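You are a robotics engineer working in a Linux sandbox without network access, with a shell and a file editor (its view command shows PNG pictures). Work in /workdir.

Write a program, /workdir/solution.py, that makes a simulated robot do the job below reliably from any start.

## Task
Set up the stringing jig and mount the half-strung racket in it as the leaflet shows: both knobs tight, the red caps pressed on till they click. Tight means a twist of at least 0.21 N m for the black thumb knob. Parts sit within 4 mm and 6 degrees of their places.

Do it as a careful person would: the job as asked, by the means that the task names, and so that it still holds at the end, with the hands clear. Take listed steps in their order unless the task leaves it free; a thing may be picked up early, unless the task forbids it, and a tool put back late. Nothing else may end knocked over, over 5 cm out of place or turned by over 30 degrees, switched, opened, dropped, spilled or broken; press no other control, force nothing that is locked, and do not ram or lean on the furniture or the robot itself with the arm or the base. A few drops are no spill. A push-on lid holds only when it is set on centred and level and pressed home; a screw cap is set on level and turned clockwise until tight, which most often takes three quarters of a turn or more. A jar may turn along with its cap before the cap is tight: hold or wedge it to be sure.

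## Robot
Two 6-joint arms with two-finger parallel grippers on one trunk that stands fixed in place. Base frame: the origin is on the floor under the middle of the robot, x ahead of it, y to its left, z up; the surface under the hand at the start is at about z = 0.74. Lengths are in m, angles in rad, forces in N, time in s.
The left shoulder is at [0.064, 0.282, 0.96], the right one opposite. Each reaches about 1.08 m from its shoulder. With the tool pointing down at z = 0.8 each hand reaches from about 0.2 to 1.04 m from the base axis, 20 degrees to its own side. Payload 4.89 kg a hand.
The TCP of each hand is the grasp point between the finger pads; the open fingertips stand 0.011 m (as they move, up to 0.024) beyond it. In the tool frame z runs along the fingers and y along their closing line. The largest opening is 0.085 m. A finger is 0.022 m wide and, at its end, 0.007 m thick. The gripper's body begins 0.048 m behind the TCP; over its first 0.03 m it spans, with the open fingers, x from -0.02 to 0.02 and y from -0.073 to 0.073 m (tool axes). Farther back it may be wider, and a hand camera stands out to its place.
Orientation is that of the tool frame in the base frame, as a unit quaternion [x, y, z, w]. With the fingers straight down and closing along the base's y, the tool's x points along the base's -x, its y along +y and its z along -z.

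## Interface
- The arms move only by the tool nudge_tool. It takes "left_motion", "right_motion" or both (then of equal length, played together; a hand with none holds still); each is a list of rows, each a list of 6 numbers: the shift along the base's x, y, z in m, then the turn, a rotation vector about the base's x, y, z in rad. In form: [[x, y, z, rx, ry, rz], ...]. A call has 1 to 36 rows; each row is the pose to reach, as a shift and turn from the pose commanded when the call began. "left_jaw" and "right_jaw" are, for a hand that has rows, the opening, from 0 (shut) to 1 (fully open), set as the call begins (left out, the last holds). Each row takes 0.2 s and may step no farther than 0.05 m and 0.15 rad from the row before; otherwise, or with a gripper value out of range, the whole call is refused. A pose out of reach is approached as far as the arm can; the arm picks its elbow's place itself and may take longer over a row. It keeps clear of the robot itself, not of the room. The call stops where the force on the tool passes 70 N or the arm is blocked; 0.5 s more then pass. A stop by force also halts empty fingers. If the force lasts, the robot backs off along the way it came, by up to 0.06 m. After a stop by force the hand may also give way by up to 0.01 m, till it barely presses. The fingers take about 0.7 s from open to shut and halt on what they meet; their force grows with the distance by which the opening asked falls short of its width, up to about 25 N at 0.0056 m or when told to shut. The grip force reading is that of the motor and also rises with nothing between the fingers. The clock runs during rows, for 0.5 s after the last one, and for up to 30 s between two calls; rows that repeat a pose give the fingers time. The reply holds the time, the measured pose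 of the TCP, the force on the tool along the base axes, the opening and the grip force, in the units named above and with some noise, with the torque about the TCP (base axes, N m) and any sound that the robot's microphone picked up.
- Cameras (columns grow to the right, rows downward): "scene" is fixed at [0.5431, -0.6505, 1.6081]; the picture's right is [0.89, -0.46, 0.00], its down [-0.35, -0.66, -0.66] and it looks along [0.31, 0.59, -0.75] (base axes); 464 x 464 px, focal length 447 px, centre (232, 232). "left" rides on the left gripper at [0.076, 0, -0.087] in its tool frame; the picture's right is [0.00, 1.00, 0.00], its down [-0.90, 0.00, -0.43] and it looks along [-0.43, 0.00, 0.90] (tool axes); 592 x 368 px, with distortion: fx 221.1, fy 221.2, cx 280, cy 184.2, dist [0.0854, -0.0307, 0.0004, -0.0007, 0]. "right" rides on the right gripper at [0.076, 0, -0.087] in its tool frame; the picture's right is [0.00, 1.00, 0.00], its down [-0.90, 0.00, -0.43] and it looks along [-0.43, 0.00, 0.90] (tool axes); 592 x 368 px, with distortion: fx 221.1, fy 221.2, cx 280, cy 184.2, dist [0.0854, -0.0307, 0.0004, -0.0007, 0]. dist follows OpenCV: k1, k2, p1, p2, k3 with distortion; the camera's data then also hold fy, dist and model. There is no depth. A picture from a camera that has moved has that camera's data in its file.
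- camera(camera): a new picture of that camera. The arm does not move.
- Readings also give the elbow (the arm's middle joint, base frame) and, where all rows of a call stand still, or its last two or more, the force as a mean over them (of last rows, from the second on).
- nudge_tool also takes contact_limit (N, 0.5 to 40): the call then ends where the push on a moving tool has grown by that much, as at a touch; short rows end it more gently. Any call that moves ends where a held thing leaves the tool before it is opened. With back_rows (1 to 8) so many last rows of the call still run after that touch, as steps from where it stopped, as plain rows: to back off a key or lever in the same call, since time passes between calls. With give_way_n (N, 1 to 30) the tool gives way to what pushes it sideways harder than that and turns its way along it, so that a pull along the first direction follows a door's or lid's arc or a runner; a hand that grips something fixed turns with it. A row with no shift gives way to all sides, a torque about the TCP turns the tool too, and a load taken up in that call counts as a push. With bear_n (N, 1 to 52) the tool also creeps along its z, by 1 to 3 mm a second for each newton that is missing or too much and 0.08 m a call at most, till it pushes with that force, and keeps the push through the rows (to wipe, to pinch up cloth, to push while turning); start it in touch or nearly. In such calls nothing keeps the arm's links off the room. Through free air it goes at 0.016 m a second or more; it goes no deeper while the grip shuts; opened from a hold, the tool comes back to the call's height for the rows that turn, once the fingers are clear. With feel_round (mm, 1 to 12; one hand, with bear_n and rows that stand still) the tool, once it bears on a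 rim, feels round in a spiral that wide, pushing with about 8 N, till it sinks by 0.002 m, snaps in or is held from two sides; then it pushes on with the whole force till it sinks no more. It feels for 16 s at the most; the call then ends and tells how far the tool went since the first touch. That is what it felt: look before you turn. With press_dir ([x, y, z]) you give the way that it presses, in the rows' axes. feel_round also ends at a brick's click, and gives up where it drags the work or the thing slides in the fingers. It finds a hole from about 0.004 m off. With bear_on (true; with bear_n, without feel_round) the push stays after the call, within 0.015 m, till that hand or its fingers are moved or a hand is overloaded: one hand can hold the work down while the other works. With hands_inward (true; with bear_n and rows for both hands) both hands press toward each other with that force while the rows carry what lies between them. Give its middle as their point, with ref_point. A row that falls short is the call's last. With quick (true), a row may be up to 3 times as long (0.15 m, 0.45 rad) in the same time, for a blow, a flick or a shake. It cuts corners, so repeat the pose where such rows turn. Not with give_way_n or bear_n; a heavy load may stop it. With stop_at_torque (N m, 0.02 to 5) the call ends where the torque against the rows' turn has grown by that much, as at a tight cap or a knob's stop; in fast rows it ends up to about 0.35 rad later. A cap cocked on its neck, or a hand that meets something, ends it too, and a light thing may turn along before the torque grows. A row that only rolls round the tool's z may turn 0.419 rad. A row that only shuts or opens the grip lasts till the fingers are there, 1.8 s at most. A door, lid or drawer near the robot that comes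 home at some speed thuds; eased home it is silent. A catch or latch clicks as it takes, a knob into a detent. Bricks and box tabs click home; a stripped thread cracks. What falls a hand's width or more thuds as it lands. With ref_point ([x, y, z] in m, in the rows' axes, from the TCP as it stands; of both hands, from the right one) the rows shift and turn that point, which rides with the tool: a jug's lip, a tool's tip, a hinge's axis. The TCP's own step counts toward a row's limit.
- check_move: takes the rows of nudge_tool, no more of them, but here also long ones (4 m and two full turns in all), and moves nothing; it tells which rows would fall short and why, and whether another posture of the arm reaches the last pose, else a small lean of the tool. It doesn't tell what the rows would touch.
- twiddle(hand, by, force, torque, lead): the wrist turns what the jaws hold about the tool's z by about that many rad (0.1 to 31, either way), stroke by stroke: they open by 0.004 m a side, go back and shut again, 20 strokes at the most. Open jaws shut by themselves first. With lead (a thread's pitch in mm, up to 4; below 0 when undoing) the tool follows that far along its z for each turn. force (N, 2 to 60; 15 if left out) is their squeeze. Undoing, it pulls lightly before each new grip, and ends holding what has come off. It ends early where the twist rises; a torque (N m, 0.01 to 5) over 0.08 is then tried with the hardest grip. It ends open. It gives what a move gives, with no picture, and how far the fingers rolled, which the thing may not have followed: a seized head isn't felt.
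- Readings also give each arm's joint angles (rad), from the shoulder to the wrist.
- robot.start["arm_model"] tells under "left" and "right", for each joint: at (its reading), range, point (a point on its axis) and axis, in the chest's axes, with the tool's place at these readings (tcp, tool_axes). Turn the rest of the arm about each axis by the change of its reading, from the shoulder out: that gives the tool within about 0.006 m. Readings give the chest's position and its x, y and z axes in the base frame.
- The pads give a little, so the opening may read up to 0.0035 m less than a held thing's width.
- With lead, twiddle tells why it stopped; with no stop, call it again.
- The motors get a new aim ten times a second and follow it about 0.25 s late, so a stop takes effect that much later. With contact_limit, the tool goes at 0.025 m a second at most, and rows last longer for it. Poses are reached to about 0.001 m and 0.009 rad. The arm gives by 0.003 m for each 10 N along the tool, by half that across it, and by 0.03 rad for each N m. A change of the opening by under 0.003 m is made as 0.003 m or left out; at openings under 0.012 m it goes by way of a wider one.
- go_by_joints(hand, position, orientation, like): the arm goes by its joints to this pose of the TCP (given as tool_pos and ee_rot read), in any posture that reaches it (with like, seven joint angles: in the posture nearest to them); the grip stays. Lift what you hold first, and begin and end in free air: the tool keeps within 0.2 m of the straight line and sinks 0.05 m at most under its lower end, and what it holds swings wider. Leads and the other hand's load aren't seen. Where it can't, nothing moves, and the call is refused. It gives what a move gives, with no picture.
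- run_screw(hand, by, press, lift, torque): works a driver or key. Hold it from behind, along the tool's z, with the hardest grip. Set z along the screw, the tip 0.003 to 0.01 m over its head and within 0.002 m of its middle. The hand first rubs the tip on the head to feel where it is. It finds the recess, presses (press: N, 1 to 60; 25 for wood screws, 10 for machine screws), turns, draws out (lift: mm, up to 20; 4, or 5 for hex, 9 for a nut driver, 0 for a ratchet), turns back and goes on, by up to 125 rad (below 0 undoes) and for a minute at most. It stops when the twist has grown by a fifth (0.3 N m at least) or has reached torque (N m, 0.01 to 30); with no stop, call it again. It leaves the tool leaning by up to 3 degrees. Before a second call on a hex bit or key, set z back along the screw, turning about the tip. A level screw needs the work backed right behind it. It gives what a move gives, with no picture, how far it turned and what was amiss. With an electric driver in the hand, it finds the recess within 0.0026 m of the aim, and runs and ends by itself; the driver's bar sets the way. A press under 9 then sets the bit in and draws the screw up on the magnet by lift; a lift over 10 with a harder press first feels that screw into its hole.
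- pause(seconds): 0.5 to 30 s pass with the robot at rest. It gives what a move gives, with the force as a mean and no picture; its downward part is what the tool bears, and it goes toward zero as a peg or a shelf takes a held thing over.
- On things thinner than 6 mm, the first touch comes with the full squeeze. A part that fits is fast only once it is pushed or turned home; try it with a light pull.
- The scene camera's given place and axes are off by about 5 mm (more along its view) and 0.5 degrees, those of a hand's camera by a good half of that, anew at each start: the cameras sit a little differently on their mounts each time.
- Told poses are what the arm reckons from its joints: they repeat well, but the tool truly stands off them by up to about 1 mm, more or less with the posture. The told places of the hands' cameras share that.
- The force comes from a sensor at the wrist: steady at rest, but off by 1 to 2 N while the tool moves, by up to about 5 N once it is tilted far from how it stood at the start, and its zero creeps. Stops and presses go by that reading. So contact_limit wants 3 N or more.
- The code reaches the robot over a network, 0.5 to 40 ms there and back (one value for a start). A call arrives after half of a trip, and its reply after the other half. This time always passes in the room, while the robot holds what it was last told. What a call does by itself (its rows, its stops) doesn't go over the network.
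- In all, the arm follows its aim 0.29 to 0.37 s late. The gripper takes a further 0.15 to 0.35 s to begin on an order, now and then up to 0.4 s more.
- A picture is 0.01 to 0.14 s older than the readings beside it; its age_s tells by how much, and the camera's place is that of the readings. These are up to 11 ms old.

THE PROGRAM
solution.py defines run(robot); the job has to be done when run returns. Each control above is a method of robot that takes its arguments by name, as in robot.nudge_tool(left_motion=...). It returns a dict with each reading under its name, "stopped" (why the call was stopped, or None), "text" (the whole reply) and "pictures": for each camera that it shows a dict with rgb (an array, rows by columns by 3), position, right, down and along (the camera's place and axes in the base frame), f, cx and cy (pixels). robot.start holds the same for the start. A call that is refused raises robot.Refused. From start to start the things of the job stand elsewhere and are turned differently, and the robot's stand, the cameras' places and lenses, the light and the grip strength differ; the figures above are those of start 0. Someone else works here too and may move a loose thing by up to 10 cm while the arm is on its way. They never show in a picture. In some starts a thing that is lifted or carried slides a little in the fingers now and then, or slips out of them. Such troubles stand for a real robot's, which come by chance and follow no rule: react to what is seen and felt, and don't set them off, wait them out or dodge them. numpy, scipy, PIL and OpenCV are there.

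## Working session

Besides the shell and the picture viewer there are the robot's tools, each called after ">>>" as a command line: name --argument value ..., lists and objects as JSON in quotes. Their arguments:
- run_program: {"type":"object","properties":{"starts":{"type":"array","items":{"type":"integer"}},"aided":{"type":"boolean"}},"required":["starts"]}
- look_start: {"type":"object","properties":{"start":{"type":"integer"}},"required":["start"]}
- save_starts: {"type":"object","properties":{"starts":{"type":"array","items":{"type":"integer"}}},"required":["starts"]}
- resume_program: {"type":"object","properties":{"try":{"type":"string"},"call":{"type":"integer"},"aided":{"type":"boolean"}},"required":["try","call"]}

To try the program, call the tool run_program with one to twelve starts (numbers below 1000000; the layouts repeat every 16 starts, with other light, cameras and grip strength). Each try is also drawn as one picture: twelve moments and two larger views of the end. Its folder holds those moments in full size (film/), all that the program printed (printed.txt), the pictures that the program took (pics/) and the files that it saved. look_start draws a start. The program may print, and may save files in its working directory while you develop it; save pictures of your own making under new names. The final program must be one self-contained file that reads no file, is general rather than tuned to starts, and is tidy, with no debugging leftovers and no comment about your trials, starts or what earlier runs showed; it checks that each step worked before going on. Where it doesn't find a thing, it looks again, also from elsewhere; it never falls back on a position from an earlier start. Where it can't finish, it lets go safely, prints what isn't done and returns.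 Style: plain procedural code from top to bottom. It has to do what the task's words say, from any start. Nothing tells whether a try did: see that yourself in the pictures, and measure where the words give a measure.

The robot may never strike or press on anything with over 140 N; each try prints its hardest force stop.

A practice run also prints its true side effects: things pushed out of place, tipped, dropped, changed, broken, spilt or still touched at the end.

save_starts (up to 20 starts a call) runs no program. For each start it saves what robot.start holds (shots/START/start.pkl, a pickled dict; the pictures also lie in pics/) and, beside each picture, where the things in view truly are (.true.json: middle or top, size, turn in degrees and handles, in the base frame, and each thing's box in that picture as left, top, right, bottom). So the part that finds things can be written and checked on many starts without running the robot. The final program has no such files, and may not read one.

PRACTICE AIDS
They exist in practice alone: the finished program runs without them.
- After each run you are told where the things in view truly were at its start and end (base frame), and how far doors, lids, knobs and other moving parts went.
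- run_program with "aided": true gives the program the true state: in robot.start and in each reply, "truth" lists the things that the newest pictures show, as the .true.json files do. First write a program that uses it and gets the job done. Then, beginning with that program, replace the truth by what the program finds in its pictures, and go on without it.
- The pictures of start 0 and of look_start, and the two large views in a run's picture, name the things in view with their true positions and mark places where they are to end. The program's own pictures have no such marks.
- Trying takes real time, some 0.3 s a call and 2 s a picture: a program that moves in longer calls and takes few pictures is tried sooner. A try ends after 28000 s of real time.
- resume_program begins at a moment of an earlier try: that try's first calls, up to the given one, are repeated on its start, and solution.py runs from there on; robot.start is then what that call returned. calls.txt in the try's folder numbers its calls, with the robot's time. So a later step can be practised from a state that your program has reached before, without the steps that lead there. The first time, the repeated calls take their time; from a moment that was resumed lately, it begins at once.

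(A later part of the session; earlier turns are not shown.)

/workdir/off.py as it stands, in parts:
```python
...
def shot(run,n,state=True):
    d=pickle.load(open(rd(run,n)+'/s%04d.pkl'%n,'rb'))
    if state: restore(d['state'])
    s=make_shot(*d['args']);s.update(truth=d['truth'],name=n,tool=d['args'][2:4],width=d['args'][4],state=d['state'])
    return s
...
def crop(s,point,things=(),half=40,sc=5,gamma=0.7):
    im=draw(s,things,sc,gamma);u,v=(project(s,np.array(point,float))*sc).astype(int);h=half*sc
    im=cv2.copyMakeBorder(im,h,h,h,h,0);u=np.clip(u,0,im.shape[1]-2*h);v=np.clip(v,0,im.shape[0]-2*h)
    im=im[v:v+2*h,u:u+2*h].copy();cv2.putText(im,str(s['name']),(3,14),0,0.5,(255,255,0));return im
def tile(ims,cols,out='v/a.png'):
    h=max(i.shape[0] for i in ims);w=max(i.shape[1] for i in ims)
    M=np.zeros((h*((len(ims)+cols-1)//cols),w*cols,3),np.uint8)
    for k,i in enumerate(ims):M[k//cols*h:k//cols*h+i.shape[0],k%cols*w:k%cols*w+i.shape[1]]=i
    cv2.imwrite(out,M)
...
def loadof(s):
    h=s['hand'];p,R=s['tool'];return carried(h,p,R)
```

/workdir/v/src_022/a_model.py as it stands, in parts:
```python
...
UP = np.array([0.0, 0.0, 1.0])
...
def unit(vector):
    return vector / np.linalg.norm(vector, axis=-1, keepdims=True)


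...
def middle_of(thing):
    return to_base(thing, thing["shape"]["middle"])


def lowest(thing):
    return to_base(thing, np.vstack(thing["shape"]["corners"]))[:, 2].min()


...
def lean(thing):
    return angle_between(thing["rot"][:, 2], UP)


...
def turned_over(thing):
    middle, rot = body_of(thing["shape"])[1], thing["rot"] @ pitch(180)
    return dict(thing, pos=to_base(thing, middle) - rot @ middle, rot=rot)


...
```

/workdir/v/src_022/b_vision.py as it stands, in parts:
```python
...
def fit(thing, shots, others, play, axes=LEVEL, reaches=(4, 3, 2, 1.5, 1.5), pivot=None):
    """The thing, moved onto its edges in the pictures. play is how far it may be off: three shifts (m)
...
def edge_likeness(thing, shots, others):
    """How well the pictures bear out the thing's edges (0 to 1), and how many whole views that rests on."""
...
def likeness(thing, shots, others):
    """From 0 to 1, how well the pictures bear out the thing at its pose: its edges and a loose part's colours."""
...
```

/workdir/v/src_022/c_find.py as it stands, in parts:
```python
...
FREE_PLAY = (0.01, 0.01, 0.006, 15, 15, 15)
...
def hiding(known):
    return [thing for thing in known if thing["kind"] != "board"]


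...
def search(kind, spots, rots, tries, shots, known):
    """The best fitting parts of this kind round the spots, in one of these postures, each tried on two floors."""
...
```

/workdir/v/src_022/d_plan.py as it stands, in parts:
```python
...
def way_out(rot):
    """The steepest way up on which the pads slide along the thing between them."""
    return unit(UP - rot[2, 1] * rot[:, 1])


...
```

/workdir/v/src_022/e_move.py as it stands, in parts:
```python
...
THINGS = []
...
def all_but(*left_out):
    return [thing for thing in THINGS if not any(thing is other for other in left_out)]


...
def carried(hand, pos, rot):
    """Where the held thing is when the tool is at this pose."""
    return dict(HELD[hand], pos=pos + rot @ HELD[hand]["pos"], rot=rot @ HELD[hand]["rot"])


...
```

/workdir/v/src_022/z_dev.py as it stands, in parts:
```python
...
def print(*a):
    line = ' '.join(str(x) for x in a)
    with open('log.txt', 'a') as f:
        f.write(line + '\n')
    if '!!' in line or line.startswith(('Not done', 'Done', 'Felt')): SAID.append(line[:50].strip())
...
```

View /workdir/v/a.png

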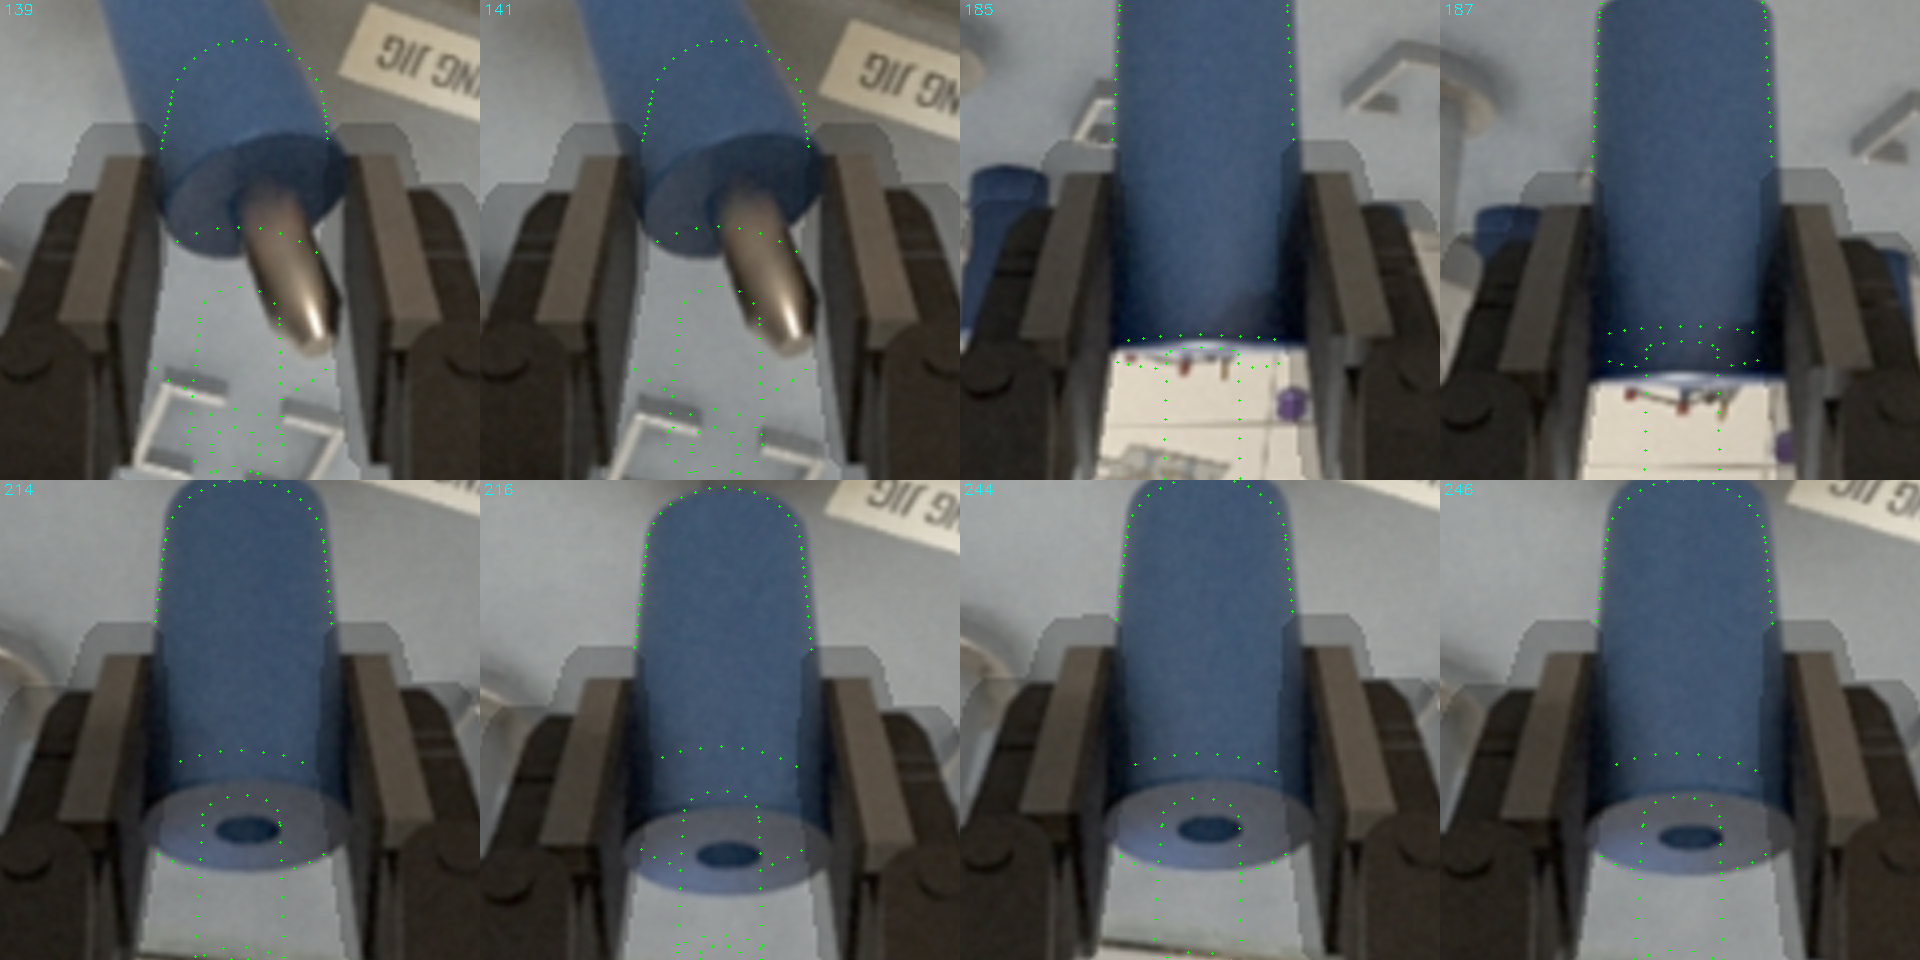

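```bash
cd /workdir && cat src/c_find.py | sed -n 1,304p
```

```text
# ---------------------------------------------------------------- finding things

FREE_PLAY = (0.01, 0.01, 0.006, 15, 15, 15)
FLAT_PLAY = (0.01, 0.01, 0, 0, 0, 10)
RACKET_PLAY = (0.0002, 0.01, 0.01, 2, 0.02, 0.02)
SURE = 0.28
AWL_TIP = TABLE + BOARD + 0.004
ROOM = dict(front=0.0, wall=9.0)
PLATE_TINT = (-0.01, 0.075)
# The ring that tells a part's two faces apart: its radius and height, which way it faces, and its least contrast.
RINGS = {"cap": (0.005, 0, -1, 0.3), "disc": (0.0102, 0.0095, 1, 0.035)}


def facing(shots, point, most=4):
    """The nearest pictures that show this point."""
    shots = [shot for shot in shots if shows(shot, point)]
    return sorted(shots, key=lambda shot: np.linalg.norm(shot["pos"] - point))[:most]


def resting(kind, spot, rot, floor=TABLE):
    """A thing turned like this, with its middle over the spot, on the floor."""
    thing = make_thing(kind, (0, 0, 0), rot)
    thing["pos"] = np.array([*(spot[:2] - middle_of(thing)[:2]), floor - lowest(thing)])
    return thing


def find_jig(shots):
    guesses = [make_thing("jig", (0.85, 0.05, TABLE), yaw(angle)) for angle in range(-12, 13, 2)]
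    guess = scan(guesses, shift_grid(0.13, 0.25, 0.006), shots, [], 5)[0]
    jig = fit(guess, shots, [], FLAT_PLAY, reaches=(8, 6, 4, 3, 2))
    return jig if likeness(jig, shots, []) > 0.2 else None


def calibrate(jig, shots):
    """Learn from several views of the jig how one hand's camera sits; gives the jig as that hand sees it."""
    mount, jig = MOUNT[shots[0]["hand"]], dict(jig)
    stiffness = np.diag(np.array([0.01, 0.01, 0.03] + [0.004] * 3 + [0.008] * 3) ** -2)
    for reach in (10, 8, 6, 5, 4, 3, 2, 2, 1.5, 1.5):
        rows = []
        for shot in shots:
            eye, axes = viewpoint(shot)
            points, pull, offset, clear, length = match_edges(jig, shot, [], reach)
            rows.append(np.column_stack([pull[:, :2], np.cross(points - jig["pos"], pull)[:, 2], -pull @ axes,
                                         -np.cross(points - eye, pull) @ axes, offset, clear ** 2 * length]))
        rows = np.vstack(rows)
        step = robust_step(rows[:, :9], rows[:, 9], rows[:, 10], stiffness, np.r_[0, 0, 0, mount], reach / 3)
        jig["pos"], jig["rot"] = jig["pos"] + [*step[:2], 0], turn(UP * step[2]) @ jig["rot"]
        mount += step[3:]
    plate = to_base(jig, shift_grid(0.08, 0.13, 0.01, [PLATE]))
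    tints = np.vstack([sample(tint_map(shot)[0], project(shot, plate))[in_view(shot, plate)] for shot in shots])
    CAST[shots[0]["hand"]] += np.median(tints, axis=0) - PLATE_TINT
    return jig


def find_slabs(kind, colour, height, shots):
    """Large patches of one colour, as blocks of this height on the table."""
    patch = top_view(shots, [colour_map(shot, colour) for shot in shots], TABLE + min(height, 0.02))[0] > 0.45
    patch = ndimage.binary_fill_holes(patch & on_table(GRID, 0.004))
    labels, count = ndimage.label(ndimage.binary_opening(patch, np.ones((12, 12))))
    slabs = []
    for cells in (GRID[labels == k + 1] for k in range(count)):
        middle, size, angle = cv2.minAreaRect(cells.astype(np.float32))
        if len(cells) > 500 and max(size) < 0.36:
            x, y = np.array(size) / 2 + 0.002
            shape = make_shape([block(colour, (-x, x), (-y, y), (0, height))], 0.005)
            slabs.append(make_thing(kind, (*middle, TABLE), yaw(angle), shape))
    return slabs


def find_table_ends(shots, jig):
    """Where the table gives way to warmer colours: the floor at its front, and a wall at its left."""
    warmth, count = top_view(shots, [tint_map(shot)[0] @ [1, -1] for shot in shots], TABLE)
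    bare = (warmth < 0.1) & (count > 0.3)
    xs, ys = GRID[:, 0, 0], GRID[0, :, 1]
    ROOM["front"] = xs[np.argmax(bare.sum(1) > 0.5 * (count > 0.3).sum(1) + 5)]
    beyond = (ys > jig["pos"][1] + 0.3) & (bare.sum(0) < 0.15 * (count > 0.3).sum(0) + 3)
    ROOM["wall"] = ys[beyond][0] if beyond.any() else ys[-1]


def on_table(spots, margin):
    return (spots[..., 0] > ROOM["front"] + margin) & (spots[..., 1] < ROOM["wall"] - margin)


def edge_risk(spots):
    """From 0 to 1, how readily a thing that falls at these spots would go over the table's edge."""
    return ramp(np.minimum(spots[..., 0] - ROOM["front"], ROOM["wall"] - spots[..., 1]), 0.16, 0.03)


def find_leaflet(shots, jig):
    guesses = [make_thing("leaflet", jig["pos"] + [0.23, 0, 0], yaw(angle) @ pitch(27)) for angle in range(-8, 9)]
    leaflet = scan(guesses, shift_grid(0.07, 0.16, 0.004), shots, [jig], 3)[0]
    strips = [block("any", (-0.004, 0.04), (-0.225, 0.225), (z, z + 0.03)) for z in np.arange(0, 0.29, 0.03)]
    return dict(leaflet, shape=make_shape(strips, 1))


def search_racket(shots, known, level, tips, rolls, play):
    """The best fitting racket whose orange handle lies at about this level, with its score."""
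    orange = top_view(shots, [colour_map(shot, "orange") for shot in shots], level + 0.005)[0] > 0.5
    labels, count = ndimage.label(orange)
    if not count:
        return dict(score=0)
    cells = GRID[labels == np.bincount(labels[orange]).argmax()]
    along = np.linalg.eigh(np.cov(cells.T, bias=True))[1][:, 1]
    heading = np.degrees(np.arctan2(along[1], along[0]))
    rots = [yaw(heading + flip + angle) @ pitch(tip) for flip in (0, 180) for angle in np.arange(-5, 5.1, 0.7)
            for tip in tips]
    guesses = [make_thing("racket", np.r_[cells.mean(0), level] + 0.42 * rot[:, 2], rot) for rot in rots]
    racket = scan(guesses, shift_grid(0.048, 0.008, 0.003) @ yaw(heading).T, shots, known, 3)[0]
    fits = [fit(dict(racket, rot=racket["rot"] @ yaw(roll)), shots, known, play, racket["rot"], (7, 5, 4, 3, 2, 2))
            for roll in rolls]
    return max((dict(racket, score=likeness(racket, shots, known)) for racket in fits), key=score_of)


def find_racket(shots, known):
    """The racket most likely lies flat on the table, but it may have fallen onto something."""
    best = search_racket(shots, known, TABLE + 0.0146, [90.95], [0], RACKET_PLAY)
    for lift in (0.016, 0.034, 0.052, 0.07):
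        if best["score"] < 0.5:
            other = search_racket(shots, known, TABLE + lift, range(80, 100, 2), range(-30, 31, 6), FREE_PLAY)
            best = max(best, dict(other, score=0.9 * other["score"]), key=score_of)
    return best if best["score"] > 0.25 else None


def vacant(points, known):
    """Which of these points over the table are not taken by a known thing."""
    free = on_table(points, 0.008)
    for thing in known:
        if thing["kind"] not in ("board", "jig"):
            free &= distances(thing["shape"], to_own(thing, points)) > 0.02 * (thing["kind"] in ("leaflet", "cloth"))
    return free


def hiding(known):
    return [thing for thing in known if thing["kind"] != "board"]


def seeds(kind, shots, known):
    """Where the colour of this kind gathers unexplained over the table or a raised racket, the likeliest first."""
    colour, tall = PARTS[kind][1], SHAPES[kind]["high"][:, 2].max()
    layers = [colour_map(shot, colour) for shot in shots]
    if colour in GREYS:
        layers = [layer * cv2.blur(edge_maps(shot).max(0), (5, 5)) * 2 for layer, shot in zip(layers, shots)]
    raised_rackets = [thing for thing in known if thing["kind"] == "racket" and "seat" in thing]
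    found = []
    for racket in [None] + raised_rackets:
        floor, best = TABLE + STRINGS * bool(racket), np.zeros(GRID.shape[:2])
        for height in (0.016, 0.008 + 0.7 * tall):
            view = top_view(shots, layers, floor + height, hiding(known))[0]
            best = np.maximum(best, ndimage.gaussian_filter(view, 2.5) - 0.5 * ndimage.gaussian_filter(view, 8))
        peaks = (best == ndimage.maximum_filter(best, 7)) & (best > 0.06)
        rows = np.column_stack([GRID[peaks], np.full(peaks.sum(), floor + 0.015), best[peaks]])
        found.append(rows[distances(racket["shape"], to_own(racket, rows[:, :3])) < 0.025] if racket else rows)
    found = np.vstack(found)
    points = found[np.argsort(-found[:, 3]), :3]
    return points[vacant(points, known)]


def upright_postures(kind):
    return [yaw(spin) for spin in (range(0, 180, 12) if kind == "clamp" else [0])]


def odd_postures(kind):
    """Tipped over an edge, lying, or on its head."""
    if kind == "clamp":
        return ([rot @ yaw(way) @ pitch(16) @ yaw(-way) for rot in upright_postures(kind) for way in range(0, 360, 60)]
                + [yaw(way) @ pitch(97) @ yaw(spin) for way in range(0, 360, 12) for spin in (0, 90)])
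    return ([yaw(way) @ pitch(tip) for tip in (12, 22) for way in range(0, 360, 45)]
            + [yaw(way) @ pitch(90) for way in range(0, 360, 12)] + [pitch(180)])


def stand_of(awl):
    return make_thing("awl stand", (*awl["pos"][:2], TABLE + BOARD))


def squared(thing):
    """The thing standing or lying flat on what is under it, if it nearly does so already."""
    kind, bottom = thing["kind"], lowest(thing)
    tips = np.array([0, 180] if kind == "clamp" else [0, 87 if kind == "shaft rest" else 90, 180])
    tip = tips[abs(tips - lean(thing)).argmin()]
    floors = TABLE + np.array([0, BOARD, PLATE])
    floor, slack = (AWL_TIP, 0.012) if kind == "awl" and not tip else (floors[abs(floors - bottom).argmin()], 0.006)
    if abs(lean(thing) - tip) > 12 or abs(floor - bottom) > slack:
        return None
    rot = turn(unit(np.cross(thing["rot"][:, 2], UP) + 1e-9) * np.radians(lean(thing) - tip)) @ thing["rot"]
    return dict(thing, **resting(kind, middle_of(thing), rot, floor), square=True)


def hiding_for(thing, known):
    """What may hide this thing: the known things, and round an upright awl its own stand."""
    if thing["kind"] != "awl" or lean(thing) > 12:
        return hiding(known)
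    return [other for other in hiding(known) if other["kind"] != "awl stand"] + [stand_of(thing)]


def ring_shown(thing, shots, known):
    """How plainly the pictures show the ring on one face of the thing; below zero if that face looks plain."""
    radius, level, side, contrast = RINGS[thing["kind"]]
    radii = radius + np.linspace(-0.003, 0.005, 5)
    circles = to_base(thing, UP * level + np.multiply.outer(radii, ring(0 * UP, 1, 0.2)[0]))
    total = 0
    for shot in shots:
        frontal = side * unit(viewpoint(shot)[0] - thing["pos"]) @ thing["rot"][:, 2]
        if frontal > 0.3 and unhidden(shot, circles[2], hiding(known)).mean() > 0.8:
            light = np.log(sample(shot["image"], project(shot, circles)).mean(2) + 6)
            total += frontal * (min(np.median(abs(np.diff(light, 2, axis=0)).max(0)) / contrast, 2) - 1)
    return total


def scored(thing, shots, known):
    """The thing, the right way round, with its likeness as its score; less for a posture that is unlikely."""
    if thing["kind"] in RINGS:
        thing = max(thing, turned_over(thing), key=lambda guess: ring_shown(guess, shots, known))
    odds = (0.7 if lean(thing) > 135 else 1) * ramp(lowest(thing), TABLE - 0.012, TABLE - 0.002)
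    if not thing["square"]:
        points = to_base(thing, thing["shape"]["points"])
        propped = any(distances(other["shape"], to_own(other, points)).min() < 0.006 for other in known)
        odds *= 0.92 if propped else 0.75
    return dict(thing, score=odds * likeness(thing, shots, hiding_for(thing, known)))


def settle(thing, shots, known):
    """Fit a loose part freely, then set it square on what is under it if the pictures bear that out as well."""
    thing = scored(dict(fit(thing, shots, hiding_for(thing, known), FREE_PLAY), square=False), shots, known)
    square = squared(thing)
    if square is None:
        return thing
    share = 0.7 if thing["kind"] == "awl" else 0.85 if angle_between(square["rot"][:, 2], thing["rot"][:, 2]) < 4 else 1
    square = scored(fit(square, shots, hiding_for(square, known), FLAT_PLAY), shots, known)
    return square if square["score"] > share * thing["score"] else thing


def score_of(thing):
    return thing["score"]


def beyond_doubt(thing):
    return thing["score"] > PARTS[thing["kind"]][2]


def overlaps(thing, known):
    inner = to_base(thing, (thing["shape"]["low"] + thing["shape"]["high"]) / 2)
    inner = np.vstack([inner, middle_of(thing)])
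    return any(distances(other["shape"], to_own(other, inner)).min() < -0.0006 for other in hiding(known))


def search(kind, spots, rots, tries, shots, known):
    """The best fitting parts of this kind round the spots, in one of these postures, each tried on two floors."""
    guesses = [resting(kind, spot, rot, AWL_TIP if kind == "awl" and rot[2, 2] > 0.5 else floor_at(spot, known))
               for spot in spots for rot in rots]
    solid, found = [thing for thing in hiding(known) if thing["kind"] != "jig"], []
    for guess in scan(guesses, shift_grid(0.024, 0.024, 0.003, (0, BOARD)), shots, solid, 2)[:3 * tries]:
        middle, views = middle_of(guess), facing(shots, middle_of(guess))
        twin = any(np.linalg.norm(middle - middle_of(thing)) < 0.012 and beyond_doubt(thing) for thing in found)
        if views and not twin and len(found) < tries:
            found.append(settle(guess, views, known))
            if not beyond_doubt(found[-1]) and found[-1]["score"] > 0.15:
                sight = middle - np.mean([shot["pos"] for shot in views], axis=0)
                step = BOARD * (1 if lowest(guess) < floor_at(middle, known) + BOARD / 2 else -1) * sight / sight[2]
                found[-1] = max(found[-1], settle(dict(guess, pos=guess["pos"] + step), views, known), key=score_of)
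    return [thing for thing in found if thing["score"] > SURE and on_table(middle_of(thing), 0)]


def floor_at(point, known):
    """The height of what a part at this point would lie on: the strings, the jig's plate or the table."""
    if point[2] > TABLE + STRINGS:
        return TABLE + STRINGS
    jig = next(thing for thing in known if thing["kind"] == "jig")
    return TABLE + PLATE * (distances(jig["shape"], to_own(jig, np.array([[*point[:2], TABLE + PLATE / 2]])))[0] < 0)


def best_apart(things, wanted, known):
    chosen = []
    for thing in sorted(things, key=score_of, reverse=True):
        if sum(other["kind"] == thing["kind"] for other in chosen) < wanted[thing["kind"]]:
            if not overlaps(thing, known + chosen):
                chosen.append(thing)
    return chosen


def find_parts(wanted, shots, known):
    """So many parts of each kind as are wanted, apart from the known things; fewer if there are none."""
    candidates, good = [], []
    for odd in (False, True):
        for kind, count in wanted.items():
            def short():
                return count - sum(thing["kind"] == kind for thing in good)

            spots = seeds(kind, shots, known + good) if short() else []
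            if odd:
                doubtful = [middle_of(thing) for thing in best_apart(candidates, wanted, known)
                            if thing["kind"] == kind and not beyond_doubt(thing)]
                batches = [([spot], rots, tries, facing(shots, spot + 0.01 * UP))
                           for spot in doubtful + list(spots[:short() + 4])
                           for rots, tries in ((upright_postures(kind), 1), (odd_postures(kind), 3))]
            else:
                spots = spots[:80 if PARTS[kind][1] in GREYS else count + 3]
                batches = [(spots, upright_postures(kind), count + 3, shots)]
            for batch in batches:
                if short() and len(batch[0]):
                    candidates += search(kind, *batch, known + good)
                    good = [thing for thing in best_apart(candidates, wanted, known) if beyond_doubt(thing)]
    return best_apart(candidates, wanted, known)
```

```bash
cd /workdir && cat > t44.py <<'E'
from off import *
ims=[]
for n,p in ((149,0),(151,0),(153,0),(155,0),(157,0),(159,0),(161,0),(173,1),(176,1),(178,1),(205,2),(207,2)):
    s=shot('022:120',n)
    P=np.array([[ .7191,-.0526,.7596],[ .7558,-.2216,.7617],[ .7575,-.0322,.7982]][p])
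    s2=shot('022:120',max(n,157) if n!=173 else 176)
    t=[t for t in THINGS if t['kind']=='side post' and np.linalg.norm(middle_of(t)-P)<0.02]
    ims.append(crop(s,P,t,half=60,sc=4))
tile(ims,4)
E
python t44.py
```

```text
(no output)
```

View /workdir/v/a.png

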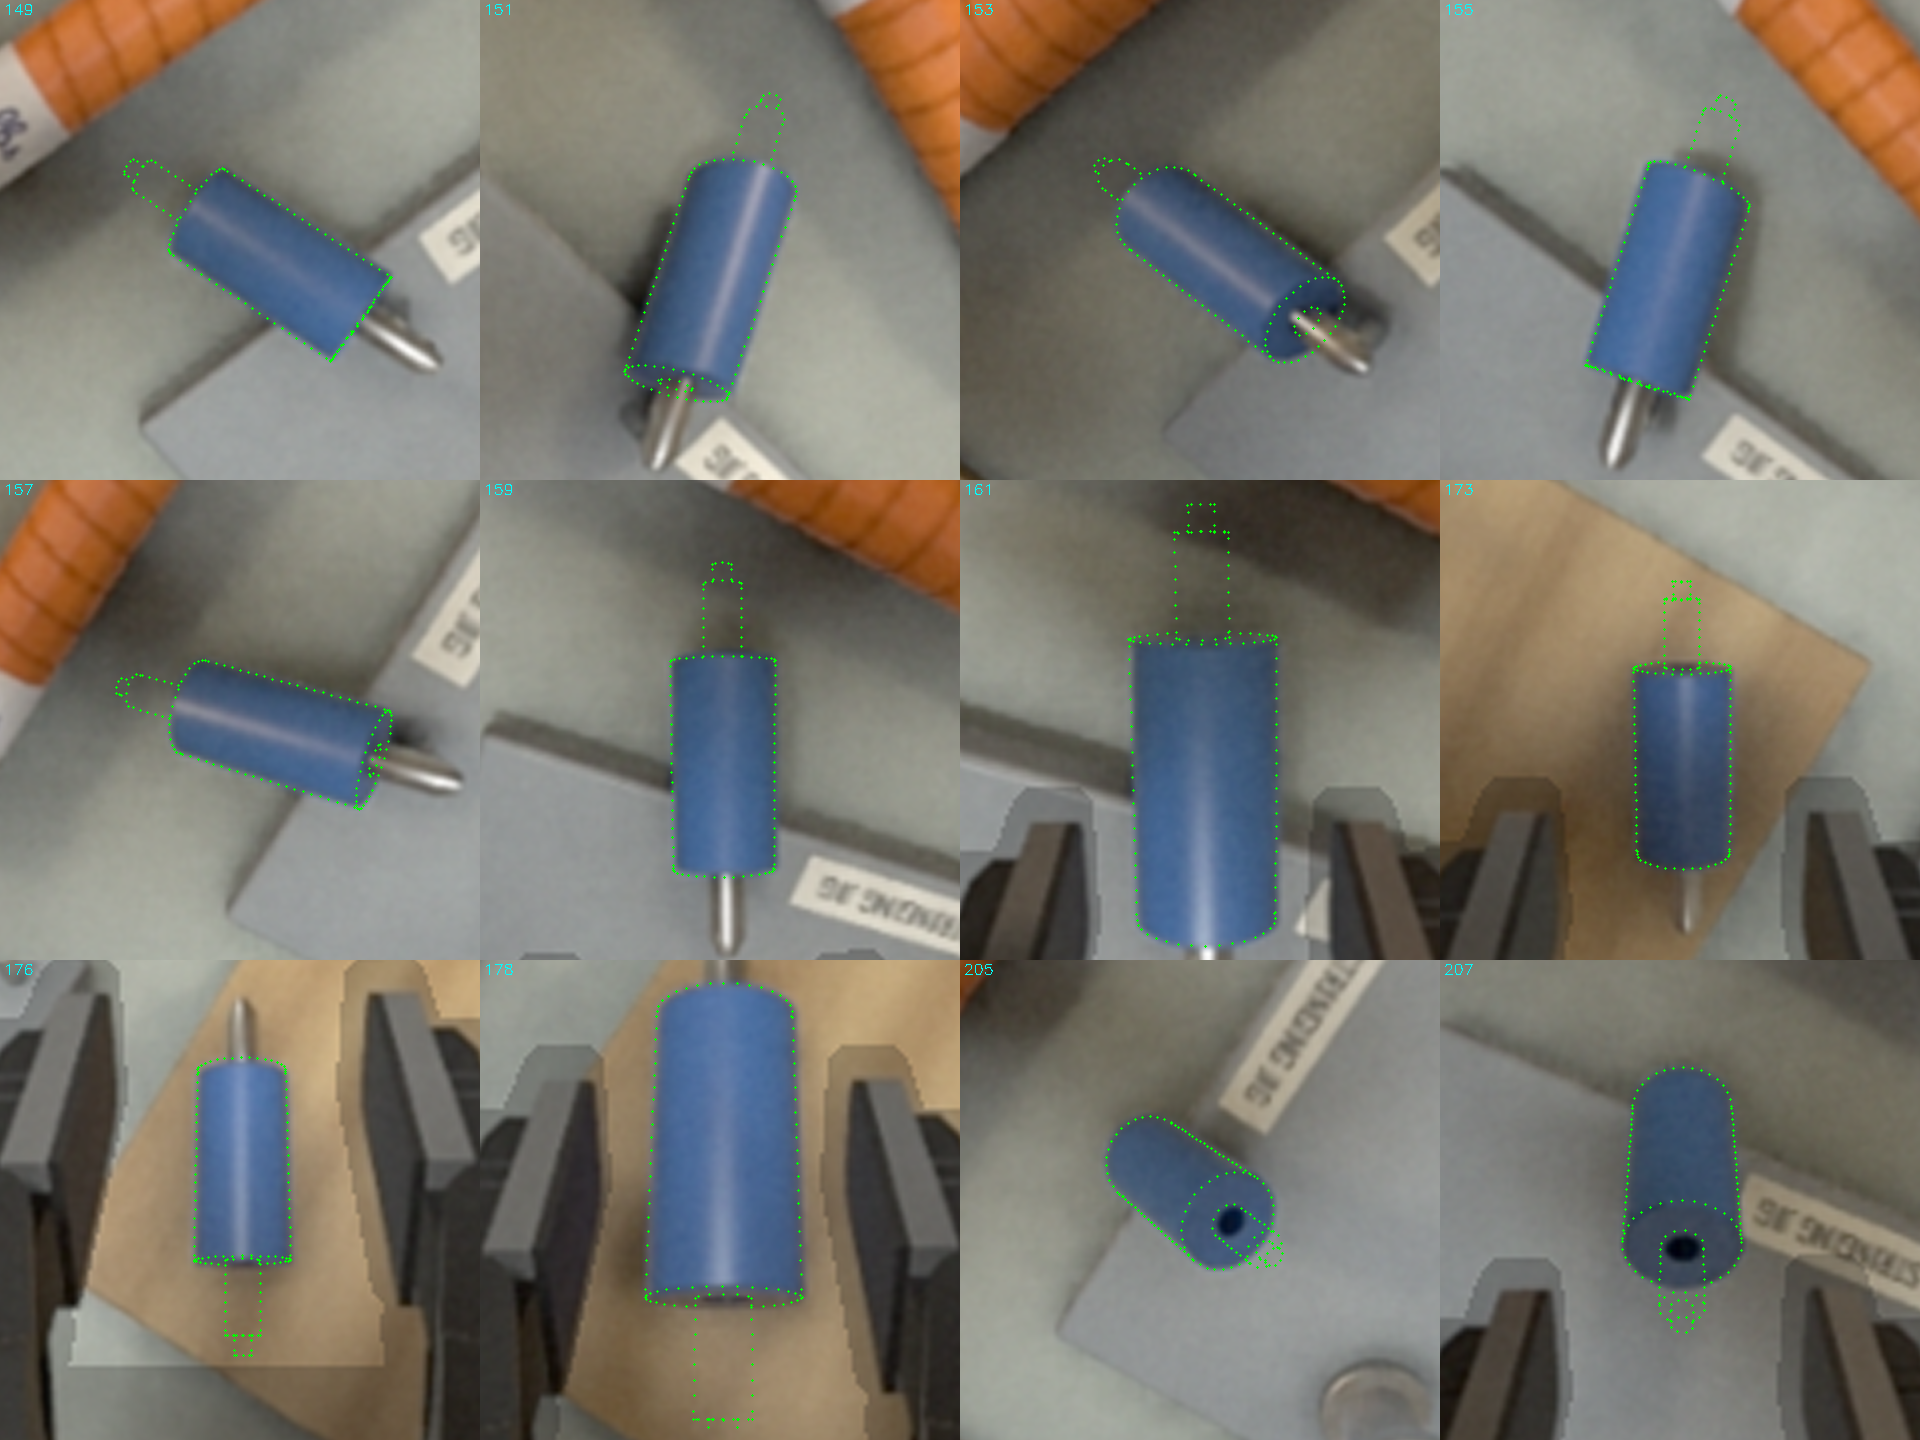

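```bash
cd /workdir && cat > t45.py <<'E'
from off import *
for ns,p in (((149,151,153,155),0),((157,159),0),((157,159,161),0),((173,),1),((176,),1),((176,178),1),((205,207),2),((197,199,201,203),2)):
    ss=[shot('022:120',n) for n in ns]
    P=np.array([[ .7191,-.0526,.7596],[ .7558,-.2216,.7617],[ .7575,-.0322,.7982]][p])
    shot('022:120',[157,176,205][p])
    t=[t for t in THINGS if t['kind']=='side post' and np.linalg.norm(middle_of(t)-P)<0.02][0]
    k=all_but(t)
    t=fit(t,ss,hiding(k),FREE_PLAY)
    f=turned_over(t)
    print(ns,[ (round(likeness(x,ss,hiding(k)),3),round(edge_likeness(x,ss,hiding(k))[0],3)) for x in (t,f,fit(f,ss,hiding(k),FREE_PLAY))], lean(f),lowest(f))
E
python t45.py
python - <<'E'
import glob,re,collections
low=[]
allv=collections.defaultdict(list)
for f in sorted(glob.glob('/workdir/runs/*/log.txt')):
    if int(f.split('/')[-2][:3])<14: continue
    kind=None;n=None
    for l in open(f):
        m=re.match(r'PICK (.*?) at',l)
        if m: kind=m[1]
        m=re.match(r'\s+#(\d+) snap',l)
        if m: n=int(m[1])
        m=re.search(r'load moved (.*) like ([\d.]+)',l)
        if m:
            allv[kind].append(float(m[2]))
            if float(m[2])<0.3: low.append((f.split('/')[-2],n,kind,float(m[2])))
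import numpy as np
for k,v in allv.items(): print(k,len(v),np.percentile(v,[0,2,5,25,50,100]).round(2))
print(len(low)); print([x for x in low if x[2] not in('racket',)][:120])
E
```

```text
(149, 151, 153, 155) [(np.float64(0.592), np.float64(0.612)), (np.float64(0.686), np.float64(0.705)), (np.float64(0.691), np.float64(0.709))] 65.15288280457743 0.7405273154196903
(157, 159) [(np.float64(0.627), np.float64(0.64)), (np.float64(0.773), np.float64(0.778)), (np.float64(0.773), np.float64(0.779))] 65.34597392093127 0.7402195788443188
(157, 159, 161) [(np.float64(0.595), np.float64(0.609)), (np.float64(0.734), np.float64(0.743)), (np.float64(0.737), np.float64(0.746))] 64.57569083114927 0.7404392590883606
(173,) [(np.float64(0.487), np.float64(0.62)), (np.float64(0.589), np.float64(0.757)), (np.float64(0.585), np.float64(0.751))] 90.73654859849476 0.7459390894478628
(176,) [(np.float64(0.481), np.float64(0.61)), (np.float64(0.645), np.float64(0.821)), (np.float64(0.65), np.float64(0.834))] 89.75895368035361 0.746820347313649
(176, 178) [(np.float64(0.583), np.float64(0.593)), (np.float64(0.793), np.float64(0.811)), (np.float64(0.806), np.float64(0.824))] 90.38037032343864 0.7483342598591739
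(205, 207) [(np.float64(0.51), np.float64(0.554)), (np.float64(0.795), np.float64(0.813)), (np.float64(0.79), np.float64(0.808))] 152.3567900608955 0.7405316955594479
(197, 199, 201, 203) [(np.float64(0.544), np.float64(0.581)), (np.float64(0.787), np.float64(0.817)), (np.float64(0.785), np.float64(0.815))] 152.94058884640503 0.7407702027093286
end post 118 [0.46 0.5  0.53 0.61 0.66 0.82]
side post 249 [0.1  0.23 0.26 0.57 0.65 0.81]
shaft rest 62 [0.24 0.3  0.51 0.67 0.74 0.84]
clamp 132 [0.41 0.43 0.47 0.59 0.63 0.73]
racket 57 [0.39 0.42 0.44 0.5  0.57 0.73]
disc 110 [0.41 0.45 0.49 0.6  0.66 0.89]
knob 216 [0.26 0.35 0.4  0.55 0.65 0.92]
cap 414 [0.35 0.43 0.46 0.59 0.67 0.98]
awl 57 [0.24 0.26 0.27 0.52 0.58 0.7 ]
spool 72 [0.34 0.38 0.41 0.66 0.75 0.9 ]
26
[('014_start58', 87, 'side post', 0.28), ('014_start63', 449, 'awl', 0.24), ('014_start63', 451, 'awl', 0.26), ('014_start64', 121, 'side post', 0.26), ('014_start64', 123, 'side post', 0.26), ('014_start64', 492, 'awl', 0.27), ('014_start64', 494, 'awl', 0.27), ('014_start73', 155, 'shaft rest', 0.25), ('014_start73', 157, 'shaft rest', 0.24), ('016_start65', 182, 'side post', 0.13), ('016_start65', 184, 'side post', 0.11), ('016_start77', 108, 'side post', 0.24), ('019_start84', 365, 'knob', 0.26), ('020_start96', 156, 'side post', 0.29), ('022_start120', 139, 'side post', 0.12), ('022_start120', 141, 'side post', 0.1), ('022_start120', 185, 'side post', 0.26), ('022_start120', 214, 'side post', 0.26), ('022_start120', 216, 'side post', 0.27), ('022_start120', 244, 'side post', 0.23), ('022_start120', 246, 'side post', 0.25), ('022_start120', 274, 'side post', 0.27), ('022_start120', 276, 'side post', 0.22), ('022_start120', 284, 'side post', 0.25), ('022_start120', 286, 'side post', 0.27), ('022_start120', 294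, 'side post', 0.26)]
```

```bash
cd /workdir && cat > t46.py <<'E'
from off import *
C=[('014:58',87),('014:63',449),('014:64',121),('014:64',492),('014:73',155),('016:65',182),('016:77',108),('019:84',365),('020:96',156),('022:120',139),('022:120',141),('016:65',184)]
def wide(hand,shot):
    pos, rot = tool_
    thing = carried(hand, pos, rot)
    axes = np.column_stack([unit(np.cross(rot[:, 1], UP)), rot[:, 1], way_out(rot)])
    return thing
ims=[]
for r,n in C:
    try: s=shot(r,n)
    except Exception as e: print(r,n,e); continue
    t=loadof(s)
    im=crop(s,middle_of(t),[t],half=75,sc=3); cv2.putText(im,r,(3,34),0,0.5,(255,255,0)); ims.append(im)
tile(ims,4)
E
python t46.py; sed -n 1,140p src/d_plan.py
```

```text
# ---------------------------------------------------------------- planning grips

HANDS = ("left", "right")
DOWN = np.diag([-1.0, 1.0, -1.0])
SHOULDER = {"left": np.array([0.06, 0.42, 0.96]), "right": np.array([0.06, -0.42, 0.96])}
OUTWARD = {"left": 1, "right": -1}
REACH = 0.806
ROLL_LIMIT = 2.95
TRAVEL = TABLE + 0.128
GAP = 0.004
MARGINS = (0.0015, 0.003, 0.005, 0.008, 0.012)
CROWDING = (np.inf, 2.0, 0.9, 0.3, 0.1, 0.0)
REGRIP_COST = 1.2
CELL = 0.001
MAP_CORNER = np.array([0.3, -0.75])
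MAP_SIZE = (1000, 1600)

# For each kind: the width gripped, and three heights above its foot: where the fingertips pass its axis in
# a deep and in a shallow grip from above, and where the middle of the pads lies in a grip from the side.
GRIPS = {"end post": (0.04, 0.039, 0.046, 0.048), "side post": (0.028, 0.028, 0.04, 0.042),
         "shaft rest": (0.03, 0.042, 0.048, 0.05), "clamp": (0.014, 0.033, 0.042, 0.044),
         "disc": (0.042, 0.002, 0.0045, 0.012), "knob": (0.032, 0.009, 0.014, 0.017),
         "cap": (0.03, 0.0065, 0.011, 0.0145), "awl": (0.015, 0.06, 0.07, 0.075),
         "spool": (0.048, 0.008, 0.015, 0.015), "racket": (0.0075, -0.243, -0.228, -0.243)}


def wrist(hand, pos, fingers):
    """The arm for a tool at pos that points along fingers: its two wrist joints, the forearm's end and its axis."""
    joint = pos - 0.242 * fingers
    x, y = (joint[..., k] - SHOULDER[hand][k] for k in (0, 1))
    heading = np.arctan2(y, x) + OUTWARD[hand] * np.arcsin(np.minimum(1, 0.134 / np.hypot(x, y)))
    across = np.stack([-np.sin(heading), np.cos(heading), 0 * heading], -1)
    axis = unit(np.cross(fingers, across))
    return joint, joint - 0.1 * axis, joint - 0.1 * axis + 0.134 * OUTWARD[hand] * across, axis


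def roll_of(hand, pos, rot):
    axis = wrist(hand, pos, rot[..., 2])[3]
    return np.arctan2((axis * rot[..., 1]).sum(-1), -(axis * rot[..., 0]).sum(-1))


def with_roll(hand, pos, fingers, roll):
    axis = wrist(hand, pos, fingers)[3]
    x = np.sin(roll) * np.cross(axis, fingers) - np.cos(roll) * axis
    return np.column_stack([x, np.cross(fingers, x), fingers])


def stretch(hand, pos, rot):
    """How far the arm is stretched at these poses; 9 where the wrist or the wall forbids a pose."""
    joint, inner, forearm, _ = wrist(hand, pos, rot[..., 2])
    sideways = abs((unit(forearm - inner) * rot[..., 2]).sum(-1))
    allowed = ((abs(roll_of(hand, pos, rot)) < ROLL_LIMIT) & (sideways < 0.85)
               & (np.maximum(forearm, joint + 0.02)[..., 1] < ROOM["wall"] - 0.055))
    return np.where(allowed, np.linalg.norm(forearm - SHOULDER[hand], axis=-1), 9)


def skin(solids, gap):
    """Points all over the surface of these solids."""
    points = []
    for is_round, _, low, high in solids:
        if is_round:
            points += [ring(UP * z, high[0], gap)[0] for z in np.arange(low[2], high[2] + gap, 2 * gap)]
        else:
            ticks = [np.linspace(a, b, int(np.ceil((b - a) / gap)) + 1) for a, b in zip(low, high)]
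            cloud = np.stack(np.meshgrid(*ticks), -1).reshape(-1, 3)
            points.append(cloud[((cloud == low) | (cloud == high)).any(1)])
    return np.vstack(points)


BODY_SKIN = skin(HAND_BODY, 0.008)
BALL = unit(np.vstack([ring(UP * z, 1, 0.3)[0] for z in (0, -0.5, -1.2, -4)]))


@functools.cache
def finger_skin(width):
    """Points on the fingers, opened to pass a thing of this width and shut on it."""
    fingers = finger_solids(min(width + 2 * GAP, WIDEST))
    return np.vstack([skin(fingers[:4] + finger_solids(width)[:2], 0.004), skin(fingers[4:], 0.007)])


def arm_skin(hand, pos, rot):
    """Points on the hand's body, the wrist and the lower end of the forearm."""
    joint, inner, forearm, _ = wrist(hand, pos, rot[:, 2])
    half = (SHOULDER[hand] - forearm) / 2
    to_elbow = unit(half + UP * np.sqrt(max(0.408 ** 2 - half @ half, 0)))
    return np.vstack([BODY_SKIN @ rot.T + pos]
                     + [point + 0.062 * BALL for point in (joint, inner, (inner + forearm) / 2)]
                     + [forearm + along * to_elbow + 0.055 * BALL for along in (0, 0.07, 0.14, 0.21)])


def way_out(rot):
    """The steepest way up on which the pads slide along the thing between them."""
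    return unit(UP - rot[2, 1] * rot[:, 1])


def height_maps(things):
    """The height of the table and of these things, once for each of the MARGINS kept round them."""
    flat, tall = np.full(MAP_SIZE, TABLE, np.float32), np.zeros(MAP_SIZE, np.float32)
    flat[:max(0, int((ROOM["front"] - 0.015 - MAP_CORNER[0]) / CELL))] = TABLE - 0.05
    solids = [(to_base(thing, corners), thing["kind"]) for thing in things for corners in thing["shape"]["corners"]]
    for corners, kind in sorted(solids, key=lambda solid: solid[0][:, 2].max()):
        top = corners[:, 2].max()
        cells = np.round((corners[:, :2] - MAP_CORNER) / CELL).astype(np.int32)[:, ::-1]
        is_flat = kind in ("board", "jig") and top < TABLE + PLATE + 0.002
        cv2.fillConvexPoly(flat if is_flat else tall, cv2.convexHull(cells.copy()), float(top))
    tall[:, int((min(ROOM["wall"], 0.84) - 0.005 - MAP_CORNER[1]) / CELL):] = 2
    flat = cv2.dilate(flat, np.ones((5, 5))) + 0.0008
    discs = [cv2.getStructuringElement(cv2.MORPH_ELLIPSE, (2 * round(margin / CELL) + 1,) * 2) for margin in MARGINS]
    return np.array([np.maximum(flat, cv2.dilate(tall, disc) + margin) for disc, margin in zip(discs, MARGINS)])


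def heights_under(maps, points):
    x, y = np.clip((points[:, :2] - MAP_CORNER) / CELL + 0.5, 0, np.array(MAP_SIZE) - 1).astype(int).T
    return maps[..., x, y]


def crowding(maps, points):
    """The cost of how close these points come to anything, all the way straight up."""
    return CROWDING[(heights_under(maps, points) <= points[:, 2]).all(1).sum()]


def make_grip(kind, width, height, tilt, spins, cost):
    """A way to hold this kind: the tool's poses in the part's own frame, one for each turn about its axis."""
    sine, cosine = abs(np.sin(np.radians(tilt))), abs(np.cos(np.radians(tilt)))
    if abs(tilt) > 45:
        room = {"racket": 0.011, "clamp": 0.0225 - width / 2}.get(kind, width / 2) - 0.002 - 0.011 * cosine
        crossing = (0, 0, fingertip(width) - min(0.0052, room / sine))
    else:
        crossing = (0.005 * np.clip(tilt / 15, -1, 1), 0, fingertip(width))
        height = max(height, min(height, GRIPS[kind][1]) + 0.005 * sine)
    rots = np.array([yaw(spin) @ pitch(-tilt) @ DOWN for spin in spins])
    return dict(width=width, height=height, tilt=tilt, cost=cost, rots=rots, places=UP * height - rots @ crossing)


def from_below(kind, grip):
    """The same grip for a part that stands on its head."""
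    part = turned_over(make_thing(kind, 0 * UP))
    return dict(grip, height=part["pos"][2] - grip["height"], tilt=180 - grip["tilt"], cost=grip["cost"] + 0.6,
```

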